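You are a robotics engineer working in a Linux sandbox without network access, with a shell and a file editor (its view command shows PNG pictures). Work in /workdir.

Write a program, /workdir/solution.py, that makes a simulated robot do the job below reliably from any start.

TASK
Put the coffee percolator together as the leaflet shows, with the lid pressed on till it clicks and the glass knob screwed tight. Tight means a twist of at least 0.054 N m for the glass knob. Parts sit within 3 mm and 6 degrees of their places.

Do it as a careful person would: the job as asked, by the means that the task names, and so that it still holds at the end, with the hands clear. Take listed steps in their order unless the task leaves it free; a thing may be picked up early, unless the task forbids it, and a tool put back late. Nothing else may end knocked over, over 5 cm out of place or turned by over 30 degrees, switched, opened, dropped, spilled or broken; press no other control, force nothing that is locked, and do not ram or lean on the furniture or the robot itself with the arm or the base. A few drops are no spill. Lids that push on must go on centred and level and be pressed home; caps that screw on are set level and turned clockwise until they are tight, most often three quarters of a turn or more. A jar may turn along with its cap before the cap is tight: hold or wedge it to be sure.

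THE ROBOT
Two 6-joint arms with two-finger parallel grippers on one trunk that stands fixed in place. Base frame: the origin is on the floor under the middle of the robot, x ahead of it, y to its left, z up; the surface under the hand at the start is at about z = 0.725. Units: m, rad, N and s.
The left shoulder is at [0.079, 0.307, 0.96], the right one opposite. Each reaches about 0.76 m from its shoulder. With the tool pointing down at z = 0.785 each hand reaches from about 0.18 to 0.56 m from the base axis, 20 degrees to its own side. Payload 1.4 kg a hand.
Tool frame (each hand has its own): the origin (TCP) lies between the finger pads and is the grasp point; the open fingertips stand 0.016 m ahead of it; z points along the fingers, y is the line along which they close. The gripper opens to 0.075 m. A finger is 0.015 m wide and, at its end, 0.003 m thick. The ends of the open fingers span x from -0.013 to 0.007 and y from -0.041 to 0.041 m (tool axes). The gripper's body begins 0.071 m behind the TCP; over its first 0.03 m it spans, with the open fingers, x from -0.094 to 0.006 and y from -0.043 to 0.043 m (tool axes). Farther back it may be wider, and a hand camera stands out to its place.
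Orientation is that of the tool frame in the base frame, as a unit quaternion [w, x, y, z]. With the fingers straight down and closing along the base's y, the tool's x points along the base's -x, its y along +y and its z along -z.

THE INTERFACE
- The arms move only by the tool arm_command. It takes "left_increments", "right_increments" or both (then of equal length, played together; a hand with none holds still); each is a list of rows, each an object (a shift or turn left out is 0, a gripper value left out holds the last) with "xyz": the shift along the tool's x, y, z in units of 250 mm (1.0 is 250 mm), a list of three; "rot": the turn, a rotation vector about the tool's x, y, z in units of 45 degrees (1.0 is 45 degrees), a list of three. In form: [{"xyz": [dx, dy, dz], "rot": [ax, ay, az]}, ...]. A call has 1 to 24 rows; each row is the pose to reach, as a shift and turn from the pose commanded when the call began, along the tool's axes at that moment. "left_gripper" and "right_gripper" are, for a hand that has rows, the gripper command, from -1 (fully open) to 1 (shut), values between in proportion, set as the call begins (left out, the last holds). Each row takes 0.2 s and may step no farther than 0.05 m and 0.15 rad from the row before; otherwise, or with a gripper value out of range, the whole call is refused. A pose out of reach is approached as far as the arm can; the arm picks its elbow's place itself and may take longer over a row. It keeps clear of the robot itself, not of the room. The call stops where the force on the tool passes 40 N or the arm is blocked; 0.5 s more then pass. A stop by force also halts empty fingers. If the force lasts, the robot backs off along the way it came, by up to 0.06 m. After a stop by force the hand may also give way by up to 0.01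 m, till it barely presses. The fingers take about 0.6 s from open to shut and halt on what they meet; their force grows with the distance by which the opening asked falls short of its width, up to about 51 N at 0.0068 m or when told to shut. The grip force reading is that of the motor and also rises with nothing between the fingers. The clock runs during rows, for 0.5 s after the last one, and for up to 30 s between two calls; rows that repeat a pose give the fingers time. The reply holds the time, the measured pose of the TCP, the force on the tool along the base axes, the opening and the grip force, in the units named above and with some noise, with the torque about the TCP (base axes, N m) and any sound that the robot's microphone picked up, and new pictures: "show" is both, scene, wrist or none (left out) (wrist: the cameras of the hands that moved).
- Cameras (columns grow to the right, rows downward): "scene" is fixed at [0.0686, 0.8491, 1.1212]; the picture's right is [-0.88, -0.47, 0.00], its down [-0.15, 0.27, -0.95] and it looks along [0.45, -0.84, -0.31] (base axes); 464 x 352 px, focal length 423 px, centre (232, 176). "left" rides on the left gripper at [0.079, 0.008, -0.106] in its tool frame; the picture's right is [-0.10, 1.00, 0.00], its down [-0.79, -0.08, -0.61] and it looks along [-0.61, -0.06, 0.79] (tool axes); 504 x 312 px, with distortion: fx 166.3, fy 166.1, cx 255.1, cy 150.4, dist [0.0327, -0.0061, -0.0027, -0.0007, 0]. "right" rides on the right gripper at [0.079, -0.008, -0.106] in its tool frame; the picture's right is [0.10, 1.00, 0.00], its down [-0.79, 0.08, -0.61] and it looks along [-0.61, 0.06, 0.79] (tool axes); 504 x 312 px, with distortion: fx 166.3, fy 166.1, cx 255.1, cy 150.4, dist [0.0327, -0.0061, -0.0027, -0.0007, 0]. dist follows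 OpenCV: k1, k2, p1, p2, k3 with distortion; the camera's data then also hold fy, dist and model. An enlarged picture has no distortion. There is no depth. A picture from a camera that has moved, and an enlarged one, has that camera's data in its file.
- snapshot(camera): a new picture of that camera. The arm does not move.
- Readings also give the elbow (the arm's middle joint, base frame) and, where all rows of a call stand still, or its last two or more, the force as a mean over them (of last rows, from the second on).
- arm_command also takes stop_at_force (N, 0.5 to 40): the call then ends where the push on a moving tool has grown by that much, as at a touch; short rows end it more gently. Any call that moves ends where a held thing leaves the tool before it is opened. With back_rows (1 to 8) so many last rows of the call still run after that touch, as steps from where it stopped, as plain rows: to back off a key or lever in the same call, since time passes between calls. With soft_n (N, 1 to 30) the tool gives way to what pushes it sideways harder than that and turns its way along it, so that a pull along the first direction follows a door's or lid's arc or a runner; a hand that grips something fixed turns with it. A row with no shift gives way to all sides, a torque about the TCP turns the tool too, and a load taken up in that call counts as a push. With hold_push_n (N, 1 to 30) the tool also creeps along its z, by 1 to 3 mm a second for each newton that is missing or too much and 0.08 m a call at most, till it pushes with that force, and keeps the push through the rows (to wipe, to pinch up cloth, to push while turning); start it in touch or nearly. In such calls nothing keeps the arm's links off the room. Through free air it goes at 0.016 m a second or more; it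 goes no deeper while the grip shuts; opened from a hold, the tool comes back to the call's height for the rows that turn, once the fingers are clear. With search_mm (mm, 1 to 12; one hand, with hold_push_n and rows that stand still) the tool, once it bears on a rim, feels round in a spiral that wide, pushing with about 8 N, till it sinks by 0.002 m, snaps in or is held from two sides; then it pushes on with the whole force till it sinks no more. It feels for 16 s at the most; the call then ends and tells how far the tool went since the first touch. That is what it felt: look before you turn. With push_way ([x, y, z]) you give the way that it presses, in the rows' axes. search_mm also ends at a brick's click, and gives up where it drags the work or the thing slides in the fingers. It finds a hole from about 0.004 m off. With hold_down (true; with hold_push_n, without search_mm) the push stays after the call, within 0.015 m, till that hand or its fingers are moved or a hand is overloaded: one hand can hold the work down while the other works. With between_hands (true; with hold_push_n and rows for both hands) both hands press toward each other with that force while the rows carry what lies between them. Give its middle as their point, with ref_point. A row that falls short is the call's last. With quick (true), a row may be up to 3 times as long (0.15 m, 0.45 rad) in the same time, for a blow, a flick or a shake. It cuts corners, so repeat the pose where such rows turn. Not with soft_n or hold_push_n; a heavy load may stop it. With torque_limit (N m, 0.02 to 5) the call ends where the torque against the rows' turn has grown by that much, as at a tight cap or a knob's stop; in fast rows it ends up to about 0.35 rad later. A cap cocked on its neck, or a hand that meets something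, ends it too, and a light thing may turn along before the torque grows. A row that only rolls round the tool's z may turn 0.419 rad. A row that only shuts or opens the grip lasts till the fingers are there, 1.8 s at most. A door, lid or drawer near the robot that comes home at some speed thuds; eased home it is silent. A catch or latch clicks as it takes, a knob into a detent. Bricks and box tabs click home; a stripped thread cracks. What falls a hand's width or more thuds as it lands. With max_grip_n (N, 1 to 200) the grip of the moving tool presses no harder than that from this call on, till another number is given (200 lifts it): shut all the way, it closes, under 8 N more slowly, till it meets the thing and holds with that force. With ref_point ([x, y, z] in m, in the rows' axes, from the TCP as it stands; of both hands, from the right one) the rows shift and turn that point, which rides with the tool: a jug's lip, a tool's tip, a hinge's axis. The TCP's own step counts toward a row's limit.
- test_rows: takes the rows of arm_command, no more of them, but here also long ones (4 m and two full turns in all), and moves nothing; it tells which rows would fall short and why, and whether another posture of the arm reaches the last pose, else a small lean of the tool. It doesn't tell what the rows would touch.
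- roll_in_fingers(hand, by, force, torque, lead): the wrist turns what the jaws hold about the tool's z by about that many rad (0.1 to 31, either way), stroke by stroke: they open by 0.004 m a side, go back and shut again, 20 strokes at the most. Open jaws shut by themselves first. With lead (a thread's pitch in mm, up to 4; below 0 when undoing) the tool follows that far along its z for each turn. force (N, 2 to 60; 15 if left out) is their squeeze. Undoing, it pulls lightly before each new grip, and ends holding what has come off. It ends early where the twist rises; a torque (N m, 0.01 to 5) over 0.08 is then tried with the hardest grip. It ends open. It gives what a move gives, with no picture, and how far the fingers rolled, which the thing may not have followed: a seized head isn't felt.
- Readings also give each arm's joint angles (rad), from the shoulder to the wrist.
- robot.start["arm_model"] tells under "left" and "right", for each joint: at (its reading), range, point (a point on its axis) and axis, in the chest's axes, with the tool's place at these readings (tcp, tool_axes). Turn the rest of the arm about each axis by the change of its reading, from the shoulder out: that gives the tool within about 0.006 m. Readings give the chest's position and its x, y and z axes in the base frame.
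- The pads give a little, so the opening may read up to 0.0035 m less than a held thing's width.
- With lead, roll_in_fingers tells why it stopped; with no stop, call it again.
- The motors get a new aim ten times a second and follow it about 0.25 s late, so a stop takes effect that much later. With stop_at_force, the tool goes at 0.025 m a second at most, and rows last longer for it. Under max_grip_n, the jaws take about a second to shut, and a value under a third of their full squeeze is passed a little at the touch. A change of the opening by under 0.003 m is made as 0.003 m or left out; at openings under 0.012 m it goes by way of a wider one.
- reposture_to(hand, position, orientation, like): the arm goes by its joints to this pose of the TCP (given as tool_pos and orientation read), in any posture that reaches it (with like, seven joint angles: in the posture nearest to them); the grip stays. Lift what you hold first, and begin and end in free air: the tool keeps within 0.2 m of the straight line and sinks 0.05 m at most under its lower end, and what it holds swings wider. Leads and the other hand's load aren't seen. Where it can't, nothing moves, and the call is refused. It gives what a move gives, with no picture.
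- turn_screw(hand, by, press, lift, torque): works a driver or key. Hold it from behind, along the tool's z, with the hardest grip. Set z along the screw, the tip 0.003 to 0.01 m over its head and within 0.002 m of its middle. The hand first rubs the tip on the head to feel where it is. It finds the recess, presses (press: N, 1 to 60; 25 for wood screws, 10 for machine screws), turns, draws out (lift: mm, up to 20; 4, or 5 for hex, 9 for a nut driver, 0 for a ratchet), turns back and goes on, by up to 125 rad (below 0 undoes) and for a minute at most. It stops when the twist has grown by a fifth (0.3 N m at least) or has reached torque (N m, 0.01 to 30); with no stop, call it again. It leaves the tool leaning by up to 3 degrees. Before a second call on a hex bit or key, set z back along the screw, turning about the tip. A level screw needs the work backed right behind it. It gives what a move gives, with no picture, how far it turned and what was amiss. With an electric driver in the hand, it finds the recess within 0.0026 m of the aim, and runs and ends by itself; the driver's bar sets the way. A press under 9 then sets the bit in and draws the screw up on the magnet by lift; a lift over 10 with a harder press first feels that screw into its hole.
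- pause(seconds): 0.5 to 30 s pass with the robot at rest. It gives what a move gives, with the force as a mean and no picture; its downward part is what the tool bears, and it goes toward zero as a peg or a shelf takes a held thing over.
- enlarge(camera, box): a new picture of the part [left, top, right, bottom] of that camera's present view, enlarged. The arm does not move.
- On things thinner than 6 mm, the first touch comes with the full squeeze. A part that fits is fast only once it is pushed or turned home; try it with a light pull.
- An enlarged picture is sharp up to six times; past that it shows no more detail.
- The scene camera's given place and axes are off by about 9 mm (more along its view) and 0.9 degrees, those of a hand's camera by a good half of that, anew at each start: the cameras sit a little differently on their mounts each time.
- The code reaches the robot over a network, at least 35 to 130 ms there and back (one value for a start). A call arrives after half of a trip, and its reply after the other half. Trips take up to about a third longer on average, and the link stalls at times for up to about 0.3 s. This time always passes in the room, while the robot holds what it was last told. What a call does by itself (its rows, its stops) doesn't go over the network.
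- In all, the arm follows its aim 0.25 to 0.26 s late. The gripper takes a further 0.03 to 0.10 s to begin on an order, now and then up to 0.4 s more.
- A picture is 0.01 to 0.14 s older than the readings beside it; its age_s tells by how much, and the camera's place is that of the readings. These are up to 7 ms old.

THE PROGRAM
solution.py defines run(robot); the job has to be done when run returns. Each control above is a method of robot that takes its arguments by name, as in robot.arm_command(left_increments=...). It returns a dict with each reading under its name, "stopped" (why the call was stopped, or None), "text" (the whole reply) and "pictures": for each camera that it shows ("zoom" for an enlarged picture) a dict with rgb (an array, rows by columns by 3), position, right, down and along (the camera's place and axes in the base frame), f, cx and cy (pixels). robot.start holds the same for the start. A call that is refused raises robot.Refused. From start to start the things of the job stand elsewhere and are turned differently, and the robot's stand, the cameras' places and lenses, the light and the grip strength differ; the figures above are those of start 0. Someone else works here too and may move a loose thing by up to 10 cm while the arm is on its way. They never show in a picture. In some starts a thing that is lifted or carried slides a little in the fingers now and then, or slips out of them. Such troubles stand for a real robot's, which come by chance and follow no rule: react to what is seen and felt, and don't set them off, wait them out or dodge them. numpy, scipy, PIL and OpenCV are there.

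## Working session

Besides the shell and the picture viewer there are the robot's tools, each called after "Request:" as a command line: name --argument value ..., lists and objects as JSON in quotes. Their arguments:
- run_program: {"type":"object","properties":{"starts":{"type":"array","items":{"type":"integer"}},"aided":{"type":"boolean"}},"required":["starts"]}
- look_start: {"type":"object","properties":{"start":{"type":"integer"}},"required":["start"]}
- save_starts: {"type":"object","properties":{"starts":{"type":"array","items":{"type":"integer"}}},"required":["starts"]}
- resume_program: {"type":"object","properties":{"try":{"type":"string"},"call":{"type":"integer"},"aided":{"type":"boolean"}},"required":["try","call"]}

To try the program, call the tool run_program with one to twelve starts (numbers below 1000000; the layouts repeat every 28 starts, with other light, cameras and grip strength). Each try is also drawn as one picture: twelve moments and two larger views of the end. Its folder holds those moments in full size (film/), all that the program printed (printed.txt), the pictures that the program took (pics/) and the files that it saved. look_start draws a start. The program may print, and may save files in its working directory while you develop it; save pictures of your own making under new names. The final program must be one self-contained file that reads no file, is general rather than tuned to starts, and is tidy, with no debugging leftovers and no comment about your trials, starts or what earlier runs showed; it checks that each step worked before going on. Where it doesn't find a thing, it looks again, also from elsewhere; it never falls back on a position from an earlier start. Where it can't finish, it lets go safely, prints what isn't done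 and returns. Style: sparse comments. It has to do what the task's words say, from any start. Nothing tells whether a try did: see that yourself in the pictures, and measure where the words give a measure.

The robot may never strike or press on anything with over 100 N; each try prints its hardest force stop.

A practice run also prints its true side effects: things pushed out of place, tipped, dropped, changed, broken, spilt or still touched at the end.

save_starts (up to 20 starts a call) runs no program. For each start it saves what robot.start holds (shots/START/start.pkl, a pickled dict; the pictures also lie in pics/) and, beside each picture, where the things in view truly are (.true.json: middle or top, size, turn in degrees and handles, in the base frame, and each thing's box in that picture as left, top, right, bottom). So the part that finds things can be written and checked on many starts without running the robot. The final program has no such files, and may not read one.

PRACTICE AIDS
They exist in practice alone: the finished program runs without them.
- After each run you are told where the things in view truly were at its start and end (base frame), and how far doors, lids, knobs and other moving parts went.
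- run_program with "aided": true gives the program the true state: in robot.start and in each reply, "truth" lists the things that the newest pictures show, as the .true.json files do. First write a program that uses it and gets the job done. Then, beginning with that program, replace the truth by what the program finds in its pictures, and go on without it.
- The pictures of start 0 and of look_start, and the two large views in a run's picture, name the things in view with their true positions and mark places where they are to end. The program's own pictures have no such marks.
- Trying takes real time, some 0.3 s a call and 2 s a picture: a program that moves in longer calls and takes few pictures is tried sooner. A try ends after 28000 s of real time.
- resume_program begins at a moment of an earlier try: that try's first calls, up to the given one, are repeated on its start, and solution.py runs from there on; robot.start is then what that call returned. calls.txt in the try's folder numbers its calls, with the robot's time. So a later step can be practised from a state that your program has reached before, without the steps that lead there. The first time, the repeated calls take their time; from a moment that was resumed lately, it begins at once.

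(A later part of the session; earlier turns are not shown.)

```bash
cd /workdir; cat src/d_arm.py src/c2_parts.py; cat x_full.py x_run.py x_q10.py; cat use.sh final.py
```

```text
# ---------------------------------------------------------------- motion

OPEN = 0.075


class Arm:
    """One arm, moved in true poses."""

    def __init__(self, rig, hand):
        self.rig, self.hand = rig, hand
        self.lens = rig.reply["pictures"][hand]
        self.bias = STILL  # from the readings to the tool's pose as the latest picture gives it
        self.calibration = Calibration(hand, compose(invert(self.read()), camera_pose(self.lens)))
        self.held = None  # a body in the tool frame
        self.taken = None  # the same where it was picked up

    @property
    def other(self):
        return next(arm for arm in self.rig.arms.values() if arm is not self)

    def reading(self, name):
        return self.rig.reply[f"{self.hand}_{name}"]

    def read(self):
        w, x, y, z = self.reading("orientation")
        R = Rotation.from_quat([x, y, z, w]).as_matrix()
        return compose(Pose(np.array(self.reading("tool_pos"), float), R), self.bias)

    def pose(self):
        return self.calibration.true(self.read())

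    def gap(self):
        return self.reading("finger_gap")

    def load(self):
        return self.held.moved(self.pose())

    def rows(self, path):
        """Rows that lead from the present reading through these joint angles."""
        here = invert(self.read())
        steps = [compose(here, forward(self.hand, q)) for q in path]
        return [{"xyz": (s.p / 0.25).tolist(), "rot": (rotvec(s.R) / (np.pi / 4)).tolist()} for s in steps]

    def command(self, rows, **options):
        return self.rig.call("arm_command", **{f"{self.hand}_increments": rows}, **options)

    def follow(self, path):
        for k in range(0, len(path), 24):
            stopped = self.command(self.rows(path[k:k + 24]))["stopped"]
            if stopped:
                raise Trouble(stopped)
        short = compose(invert(self.read()), forward(self.hand, path[-1]))
        if norm(short.p) > 0.03 or norm(rotvec(short.R)) > 0.2:
            raise Trouble("the hand fell short")

    def joint_path(self, a, b, step=0.03):
        poses = [forward(self.hand, q) for q in np.linspace(a, b, 5)]
        rate = max(max(norm(v.p - u.p) / step, norm(rotvec(u.R.T @ v.R)) / 0.11) for u, v in zip(poses, poses[1:]))
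        return list(np.linspace(a, b, int(4 * rate) + 2)[1:])

    def move(self, goal, step=0.015):
        """Go in a straight line."""
        p, R = self.pose()
        spin = rotvec(R.T @ goal.R)
        n = int(max(norm(goal.p - p) / step, norm(spin) / 0.1)) + 1
        poses = [Pose(p + (goal.p - p) * k / n, R @ turn(spin * k / n)) for k in range(1, n + 1)]
        self.follow([self.calibration.joints(pose) for pose in poses])

    def settle(self, goal, tolerance=0.5 * MM, step=0.015, point=np.zeros(3)):
        """Bring this point of the tool to its goal. The joints stick and slip, so small errors are taken by halves."""
        for k in range(6):
            here = self.pose()
            miss, spin = carried(goal, point[None])[0] - carried(here, point[None])[0], rotvec(here.R.T @ goal.R)
            if norm(miss * [1, 1, 0.5]) < tolerance and norm(spin) < 0.02:
                return
            if k > 1 and norm(miss) > 6 * MM:
                self.move(shifted(here, -2 * miss))
                raise Trouble("the hand is held up")
            share = 1 if norm(miss) > 2.5 * MM else 0.55
            self.move(Pose(here.p + share * (goal.p - here.p), here.R @ turn(share * spin)), step)

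    def press(self, force, rows=5, way=-UP):
        reply = self.command([{}] * rows, hold_push_n=force, push_way=(way @ self.pose().R).tolist())
        note('press', force, reply['stopped'], self.pose().p, self.reading('ft_force'), reply.get('heard'))
        return reply

    def touch_down(self):
        """Sink gently until something bears the hand."""
        for rows in (20, 12, 12):
            before = self.pose().p[2]
            self.press(2, rows)
            if before - self.pose().p[2] < 0.55 * MM * rows:
                return

    def grip(self, gap, force=200):
        command = float(np.clip(1 - 2 * gap / OPEN, -1, 1))
        self.command([{}] * 6, **{f"{self.hand}_gripper": command}, max_grip_n=force)

    def view(self, picture):
        view = View(picture, self.calibration, self.gap())
        view.other_hand = self.other.pose(), self.other.gap()
        self.bias = STILL
        self.bias = compose(invert(self.read()), view.read)
        return view

    def snapshot(self):
        return self.view(self.rig.call("snapshot", camera=self.hand)["pictures"][self.hand])

    def zoom(self, points, room=0.0):
        """An enlarged picture that holds these points, with some room around them."""
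        wide = View(self.lens, self.calibration, self.gap())
        wide.read = self.read()
        wide.place()
        points = np.atleast_2d(points)
        uv, pad = wide.project(points), room / abs(wide.pixel(points.mean(0)))
        low, high = np.clip(uv.min(0) - pad, 0, wide.size), np.clip(uv.max(0) + pad, 0, wide.size)
        half = wide.size / 2 * np.clip(((high - low) / wide.size).max(), 1 / 6, 1)
        middle = np.clip((low + high) / 2, half, wide.size - half)
        box = [int(round(v)) for v in (*(middle - half), *(middle + half))]
        return self.view(self.rig.call("enlarge", camera=self.hand, box=box)["pictures"]["zoom"])

    def correct(self, motion):
        """Take up what was learnt about where the hand truly is."""
        self.calibration.local = compose(motion, self.calibration.local)

    def move_on(self):
        """Drop the corrections that held only at the last place of work."""
        self.calibration.local = STILL


class Rig:
    """The robot with its latest readings."""

    def __init__(self, robot):
        self.robot, self.reply = robot, robot.start
        self.arms = {hand: Arm(self, hand) for hand in HANDS}

    def call(self, name, **arguments):
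        try:
            reply = getattr(self.robot, name)(**arguments)
        except self.robot.Refused as refusal:
            raise Trouble(str(refusal)) from refusal
        if "left_tool_pos" in reply:
            self.reply = reply
        return reply

    def move_both(self, goals):
        for _ in range(4):
            paths = {arm: arm.joint_path(inverse(arm.hand, arm.read()), arm.calibration.joints(goal))
                     for arm, goal in goals.items()}
            n = max(len(path) for path in paths.values()) + 1
            rows = {f"{arm.hand}_increments": arm.rows((path + path[-1:] * n)[:min(n, 24)])
                    for arm, path in paths.items()}
            if self.call("arm_command", **rows)["stopped"]:
                raise Trouble("an arm was stopped on its way")
            if n <= 24:
                return


# Where the hands look from: reach, bearing away from the middle (degrees), height, pitch, roll.
SURVEY = [(0.22, 0, 0.95, -8, 0), (0.24, -30, 0.94, 10, 55), (0.36, -20, 0.94, -3, 0), (0.46, -8, 0.95, 16, -35),
          (0.40, 2, 1.00, 12, 0), (0.45, 12, 0.94, 12, 35), (0.35, 16, 0.94, -3, 0), (0.27, 18, 0.95, 20, -55)]
PARK = (0.24, 12, 0.98, 5, 0)


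def survey_pose(hand, reach, bearing, height, pitch, roll):
    side = 1 if hand == "left" else -1
    way = np.radians(bearing) * side
    return Pose(SHOULDER[hand] * [1, 1, 0] + reach * level(way) + height * UP, tool_axes(way, pitch, roll * side))


# ---------------------------------------------------------------- the parts
# A grip is its height on the part, the width there, and how far it lies behind the fingertips; the first is best.

ENDWISE = -1  # in place of a height: the part is gripped by its two ends
POT = Shape("pot", [(0, 0), (52.4, 0), (47.5, 132), (48.1, 132), (48.1, 135), (45.1, 135), (49.5, 5), (0, 5)],
            [(48.1, 135), (45.1, 135), (52.4, 0)], [(52.4, 2, 47.5, 130)])
COVERED = Shape("pot", [(0, 0), (52.4, 0), (47.5, 132), (49.5, 134.3), (49.5, 136.3), (15.9, 148), (15.9, 161),
                        (11.5, 161), (11.5, 146), (0, 146)],
                [(49.5, 136.3), (15.9, 161), (11.5, 161), (15.9, 148), (52.4, 0)],
                [(52.4, 2, 47.5, 125), (15.9, 149, 15.9, 160)])
HANDLE = MM * np.array([(66, 121), (79, 118), (88, 104), (87, 85), (87, 67), (86, 50)])
SPOUT = MM * np.array([(-57, 45), (-64, 66), (-70, 88), (-77, 109), (-86, 126)])
STEM = Shape("pump stem", [(0, 0), (24, 0), (24, 1.5), (4.4, 11), (4.4, 58), (8.5, 58), (8.5, 60), (4.4, 60),
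                           (4.4, 139), (3.3, 142), (0, 142)],
             [(24.1, 1), (8.5, 59.8), (2.3, 142)], [(4.45, 13, 4.45, 56), (4.45, 62, 4.45, 138)],
             [(126, 9, 10), (85, 9, 5), (110, 9, 3), (42, 9, 7), (1, 48, 7)])
SPRING = Shape("spring", [(5.6, 0), (7.1, 0), (7.1, 16), (5.6, 16)],
               [(7.3, 15), (5.8, 15), (7.3, 0.5)], [(7.1, 1, 7.1, 15)],
               [(12.5, 15, 4), (8, 15, 3), (8, 15, 1.5), (ENDWISE, 16.5, 3), (ENDWISE, 16.5, 1)],
               blur=0.3, texture=4, underside=[(7.3, 1), (5.8, 1), (7.3, 15.5)])
BASKET = Shape("basket", [(5, 0), (31, 0), (33.9, 2.7), (34.9, 38), (35.9, 38), (35.9, 40), (33.2, 40), (32, 3),
                          (7.5, 3), (7.5, 34), (6.6, 37), (5, 37)],
               [(35.9, 40), (33.2, 40), (33.9, 2.7), (6.6, 37), (5, 37)], [(33.9, 4, 34.9, 37)], [(27, 15, 8)])
DISC = Shape("filter disc", [(9.4, 0), (28.4, 0), (28.4, 2.4), (12.3, 2.4), (12.3, 11), (9.4, 11)],
             [(28.4, 1.9), (12.3, 2.4), (12.3, 11), (9.4, 11)], [(12.3, 3, 12.3, 10)], [(8.5, 25, 2), (9.5, 25, 2)])
PLATE = Shape("spreader plate", [(5.2, 0), (31, 0), (31, 5), (37.4, 5), (37.4, 6.9), (8.9, 6.9), (8.9, 18), (6.5, 18),
                                 (5.2, 16.4)],
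              [(37.4, 6.9), (8.9, 18), (5.2, 16.4), (8.9, 6.9)], [(8.9, 8, 8.9, 17)], [(14, 18, 3), (15, 18, 3)])
LID = Shape("lid", [(11.5, 18), (42, 6), (42, 0), (44.5, 0), (44.5, 6.3), (49.5, 6.3), (49.5, 8.3), (15.9, 20),
                    (15.9, 33), (11.5, 33)],
            [(49.5, 8.3), (15.9, 33), (11.5, 33), (15.9, 20)], [(15.9, 21, 15.9, 32)], [(28, 32, 4), (29, 32, 4)])
KNOB = Shape("glass knob", [(0, 0), (10, 0), (10, 7), (15.4, 7), (15.3, 20), (11.5, 28), (5, 31), (0, 31)],
             [(10.1, 7), (15.2, 7), (11.4, 27.8)],
             [(10.4, 1, 10.4, 6.5), (15.2, 8, 15.1, 20), (15.1, 20, 11.4, 27.8), (11.4, 27.8, 4.8, 31)],
             [(16, 31, 6), (15, 31, 5), (ENDWISE, 31, 5)], blur=0.5, clear=True,
             underside=[(10.2, 0.3), (15.2, 7), (11.4, 27.8), (4.8, 31)])
PARTS = (STEM, SPRING, BASKET, DISC, PLATE, LID, KNOB)
THREADED = (SPRING, BASKET, DISC, PLATE)
SEEN = 0.42  # the least score of a fit that counts as the part
TORQUE = 0.1  # N m, well over the 0.054 that counts as tight

# The height of each part's foot over the pot's foot once it is in place.
SEAT = {STEM: 0.004, SPRING: 0.065, BASKET: 0.081, DISC: 0.084, PLATE: 0.115, LID: 0.128, KNOB: 0.154}
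# The same, where the part waits to be measured before it goes in.
STAGE = {STEM: 0.143, SPRING: 0.16, BASKET: 0.17, DISC: 0.17, PLATE: 0.172, LID: 0.165, KNOB: 0.18}
STEM_TIP = SEAT[STEM] + STEM.height
# The tilts (degrees) at which a part can come to rest.
RESTS = {STEM: (0, 98), SPRING: (0, 90), KNOB: (0, 52, 90, 116, 156, 180)}
# How many degrees off a part may be when it is put down.
SLACK = {SPRING: 15, KNOB: 10}
from x_run import *
def run(robot):
    robot,J=begin(robot,3000)
    try: J.assemble(); builtins.print('done')
    except BaseException as e:
        print(traceback.format_exc()); builtins.print('FAILED',repr(e)[:150])
        if not isinstance(e,Exception): return
    J.stand_back()
    builtins.print('calls',robot.n,'troubles',open('notes.txt').read().count('TROUBLE'))
from x_data import *
import core,os,traceback
import builtins
def print(*a,**k):
    with open('notes.txt','a') as f: builtins.print(*a,file=f)
core.print=print
N=[0]; T0=time.time(); ROBOT=[None]; JOB=[None]
SHORT={v:k for k,v in SH.items()}; SHORT[COVERED]='pot'
import copy as _cp
def pack(v):
    v=_cp.copy(v); v.smoothed={}; v.layers=None; v.calibration=None; return v
def views_of(path):
    f=open(path,'rb'); out=[]
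    for _ in range(5000):
        try: e=pickle.load(f)
        except Exception: break
        out.append(e)
    return out
def fill(vs):
    vs=[_cp.copy(v) for v in vs]
    for v in vs: v.layers=log_tones(v.rgb); v.smoothed={}
    return vs
def note(*w):
    r=ROBOT[0]; head=f'[{r.n} {time.time()-T0:.0f}s]'; J=JOB[0]; os.makedirs('ov',exist_ok=True)
    if len(w)>=5 and isinstance(w[3],Body):
        tag,hand,vs,b,g=w[:5]; vs=vs if isinstance(vs,list) else [vs]; N[0]+=1
        way=turn(UP*heading('left',b.p))
        if tag!='pot' or N[0]%4==0:
            with open('views.pkl','ab') as f: pickle.dump((N[0],r.n,tag,hand,[pack(v) for v in vs],b,g,J.world.around(b.shape),r.truth.get(NAMES[SHORT[b.shape]]),J.world.table.height(b.middle)),f)
        print(head,f'#{N[0]}',tag,hand,SHORT[b.shape],'sc %.2f'%b.score,'d',((b.middle-g.middle)@way*1000).round(1),'da %.1f'%angle(b.axis,g.axis),'tilt %.1f'%b.tilt,*w[5:])
        for k,v in enumerate(vs): cv2.imwrite(f'ov/{N[0]:03d}{"ab"[k]}_{tag}.jpg',draw(v,[b]))
    elif w[0]=='stock':
        T=J.world.table; im=np.clip((np.exp(T.tones)-20),0,255); im=(255*(im/255)**.7*(.4+.6*T.top[...,None])).astype(np.uint8)
        uv=lambda p:tuple(((p[:2]-T.map.low)/T.map.step).astype(int)[::-1].tolist())
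        for s,b in J.world.bodies.items():
            cv2.circle(im,uv(b.p),int(s.radius/.002)+2,(255,0,0),1); cv2.line(im,uv(b.p),uv(b.top),(255,0,0))
        for f in J.world.fittings[:6]: cv2.circle(im,uv(J.world.pot.p+f[:3]),3,(0,0,255),1)
        N[0]+=1; cv2.imwrite(f'ov/{N[0]:03d}_stock.jpg',im[::-1,::-1,::-1])
        print(head,f'#{N[0]} stock',*[f'{SHORT[s]} {b.middle[:2].round(3)}'+(' t%.0f'%b.tilt if b.tilt>20 else '') for s,b in J.world.bodies.items()])
    elif w[0]=='fitted':
        if r.truth: tell(SHORT[w[1]])
    elif w[0]=='TROUBLE':
        checkpoint(J,f'T{r.n}'); print(head,*w); (not isinstance(w[1],Trouble)) and print(traceback.format_exc())
    elif w[0]=='=====':
        print(head,*w); checkpoint(J,w[1].split()[-1])
    else: print(head,*[np.round(x,4) if isinstance(x,(float,np.ndarray)) else x for x in w])
core.note=note
def tell(n):
    r=ROBOT[0]; T=r.truth
    if NAMES[n] not in T: return
    a=T[NAMES[n]]; p=T[NAMES['pot']]
    print('   TRUTH',n,((np.array(a['centre'])-p['centre'])[:2]*1000-[3.6]*level(np.radians(p['yaw']))[:2]*-1).round(0),(np.array(a['foot_top_z'])-.725)*1000,'tilt',a['tilt'],'yaw',a['yaw'],'pot',p['centre'],p['yaw'],p['tilt'])
def begin(robot,limit=1500):
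    ROBOT[0]=robot=Rec(robot,limit); JOB[0]=Job(robot); return robot,JOB[0]
import copyreg
def _shape(n): return getattr(core,n)
copyreg.pickle(Shape,lambda s:(_shape,(next(k for k,v in vars(core).items() if v is s),)))
def checkpoint(J,name,extra=None):
    r=J.rig.robot; J.rig.robot=None
    pickle.dump((J,extra),open(f'ck_{name}.pkl','wb')); J.rig.robot=r
def restore(robot,path,limit=1500):
    ROBOT[0]=robot=Rec(robot,limit); J,extra=pickle.load(open(path,'rb')); J.rig.robot=robot; JOB[0]=J; return robot,J,extra

class Replay:
    Refused=type('Refused',(Exception,),{})
    def __init__(s,run,n): s.L=load(run); s.n=n; s.truth={}; s.start=s.L[0][2]
    def __getattr__(s,name):
        def f(**k):
            s.n+=1
            if s.n>=len(s.L) or s.L[s.n][0]!=name: raise KeyboardInterrupt((s.n,name))
            for t in s.L[s.n][2].get('truth') or []: s.truth[t['name']]=t
            return s.L[s.n][2]
        return f
def replay(run,ck,n,to='/tmp/rp'):
    run=os.path.abspath('/workdir/runs/'+run); os.makedirs(to,exist_ok=True); os.chdir(to); open('notes.txt','w')
    J,_=pickle.load(open(f'{run}/ck_{ck}.pkl','rb')); ROBOT[0]=J.rig.robot=Replay(run,n); JOB[0]=J; return J
from x_run import *
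from core import *
def run(robot):
    p=os.getcwd(); ck='032_start95/ck_T162.pkl' if 'start95' in p else '032_start123/ck_T252.pkl'
    robot,J,_=restore(robot,'/workdir/runs/'+ck,700)
    J.rig.reply=robot.start; J.planner.misses=[]; J.world.squeeze=0.
    try:
        if 'start123' in p: J.empty_hands(); J.leads[SPRING]=[J.world.bodies[SPRING]]
        else: J.move_aside(DISC)
        J.fetch(SPRING,1); builtins.print('done',robot.n)
    except Exception: builtins.print(traceback.format_exc()[-400:])
cd /workdir; ./build.sh; printf "import sys; sys.path.insert(0,'/workdir')\nfrom $1 import run\n" > solution.py
import re,glob
s=''.join(open(f).read() for f in sorted(glob.glob('/workdir/src/*.py')))
s=s.replace('def note(*words):\n    pass\n\n\n','')
s=''.join(l for l in s.splitlines(True) if not re.match(r'\s*note\(',l))
assert 'note(' not in s
open('/workdir/solution.py','w').write(s); compile(s,'s','exec'); print(len(s.splitlines()),'lines')
```

```bash
cd /workdir; for s in 17 20 22 23; do echo == $s; cat runs/038_start$s/printed.txt; wc -l runs/038_start$s/calls.txt; ls runs/038_start$s/pics/*.png | wc -l; done; head -30 runs/038_start22/calls.txt | cut -c1-200; cat runs/038_start22/pics/020_left.json
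```

```text
== 17
The pump stem is in its place.
The spring is in its place.
The basket is in its place.
The filter disc is in its place.
The spreader plate is in its place.
The lid is in its place.
A step did not work: the glass knob is not where it was seen.
A step did not work: the glass knob is not where it was seen.
A step did not work: the glass knob is not where it was seen.
A step did not work: the glass knob is not where it was seen.
A step did not work: the glass knob is not where it was seen.
A step did not work: the glass knob is not where it was seen.
A step did not work: the glass knob is not where it was seen.
A step did not work: the glass knob is not where it was seen.
A step did not work: the glass knob is not where it was seen.
Stopped: the glass knob is not where it was seen. Not done: fitting the glass knob, screwing the knob tight.
821 runs/038_start17/calls.txt
300
== 20
The pump stem is in its place.
The spring is in its place.
The basket is in its place.
A step did not work: the filter disc is not where it was seen.
A step did not work: the glass knob is not where it was seen.
A step did not work: the filter disc is not where it was seen.
A step did not work: the filter disc is not where it was seen.
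A step did not work: the filter disc is not where it was seen.
A step did not work: the filter disc is not where it was seen.
A step did not work: the filter disc is not where it was seen.
A step did not work: the filter disc is not where it was seen.
A step did not work: the filter disc is not where it was seen.
Stopped: the filter disc is not where it was seen. Not done: fitting the filter disc, fitting the spreader plate, fitting the lid, fitting the glass knob, screwing the knob tight.
696 runs/038_start20/calls.txt
267
== 22
The pump stem is in its place.
A step did not work: the spring is not where it was seen.
A step did not work: the spring is not where it was seen.
A step did not work: the spring is not where it was seen.
A step did not work: the spring is not where it was seen.
A step did not work: the spring is not where it was seen.
A step did not work: the spring is not where it was seen.
A step did not work: the spring is not where it was seen.
A step did not work: the spring is not where it was seen.
A step did not work: the spring is not where it was seen.
Stopped: the spring is not where it was seen. Not done: fitting the spring, fitting the basket, fitting the filter disc, fitting the spreader plate, fitting the lid, fitting the glass knob, screwing the knob tight.
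918 runs/038_start22/calls.txt
491
== 23
A step did not work: the pump stem is not where it was seen.
A step did not work: the grip on the pump stem missed.
A step did not work: the pump stem is not where it was seen.
A step did not work: the pump stem is not where it was seen.
A step did not work: the pump stem is not where it was seen.
A step did not work: the pump stem is not where it was seen.
A step did not work: the pump stem is not where it was seen.
A step did not work: the pump stem is not where it was seen.
The pump stem is in its place.
The spring is in its place.
The basket is in its place.
The filter disc is in its place.
The spreader plate is in its place.
The lid is in its place.
A step did not work: the glass knob is not where it was seen.
A step did not work: the glass knob is not where it was seen.
The percolator is put together: the lid is pressed home and the knob is tight.
1210 runs/038_start23/calls.txt
440
1 2.4 s arm_command
2 4.4 s arm_command
3 4.5 s enlarge
4 6.7 s arm_command
5 8.9 s arm_command
6 9.0 s enlarge
7 11.2 s arm_command
8 13.2 s arm_command
9 15.3 s arm_command
10 15.4 s enlarge
11 17.4 s arm_command
12 19.4 s arm_command
13 19.5 s enlarge
14 21.5 s arm_command
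15 24.5 s arm_command
16 24.6 s snapshot
17 24.7 s snapshot
18 28.4 s arm_command
19 28.4 s snapshot
20 28.6 s snapshot
21 31.6 s arm_command
22 31.7 s snapshot
23 31.8 s snapshot
24 34.4 s arm_command
25 34.5 s snapshot
26 34.6 s snapshot
27 36.4 s arm_command
28 36.5 s snapshot
29 36.6 s snapshot
30 38.5 s arm_command
{"position": [0.2149, 0.3072, 1.0695], "right": [0.0963, 0.9953, -0.0126], "down": [0.8569, -0.0765, 0.5099], "along": [0.5065, -0.0599, -0.8602], "f": 166.3, "cx": 255.1, "cy": 150.4, "fy": 166.1, "dist": [0.0327, -0.0061, -0.0027, -0.0007, 0], "model": "radial", "age_s": 0.037}
```

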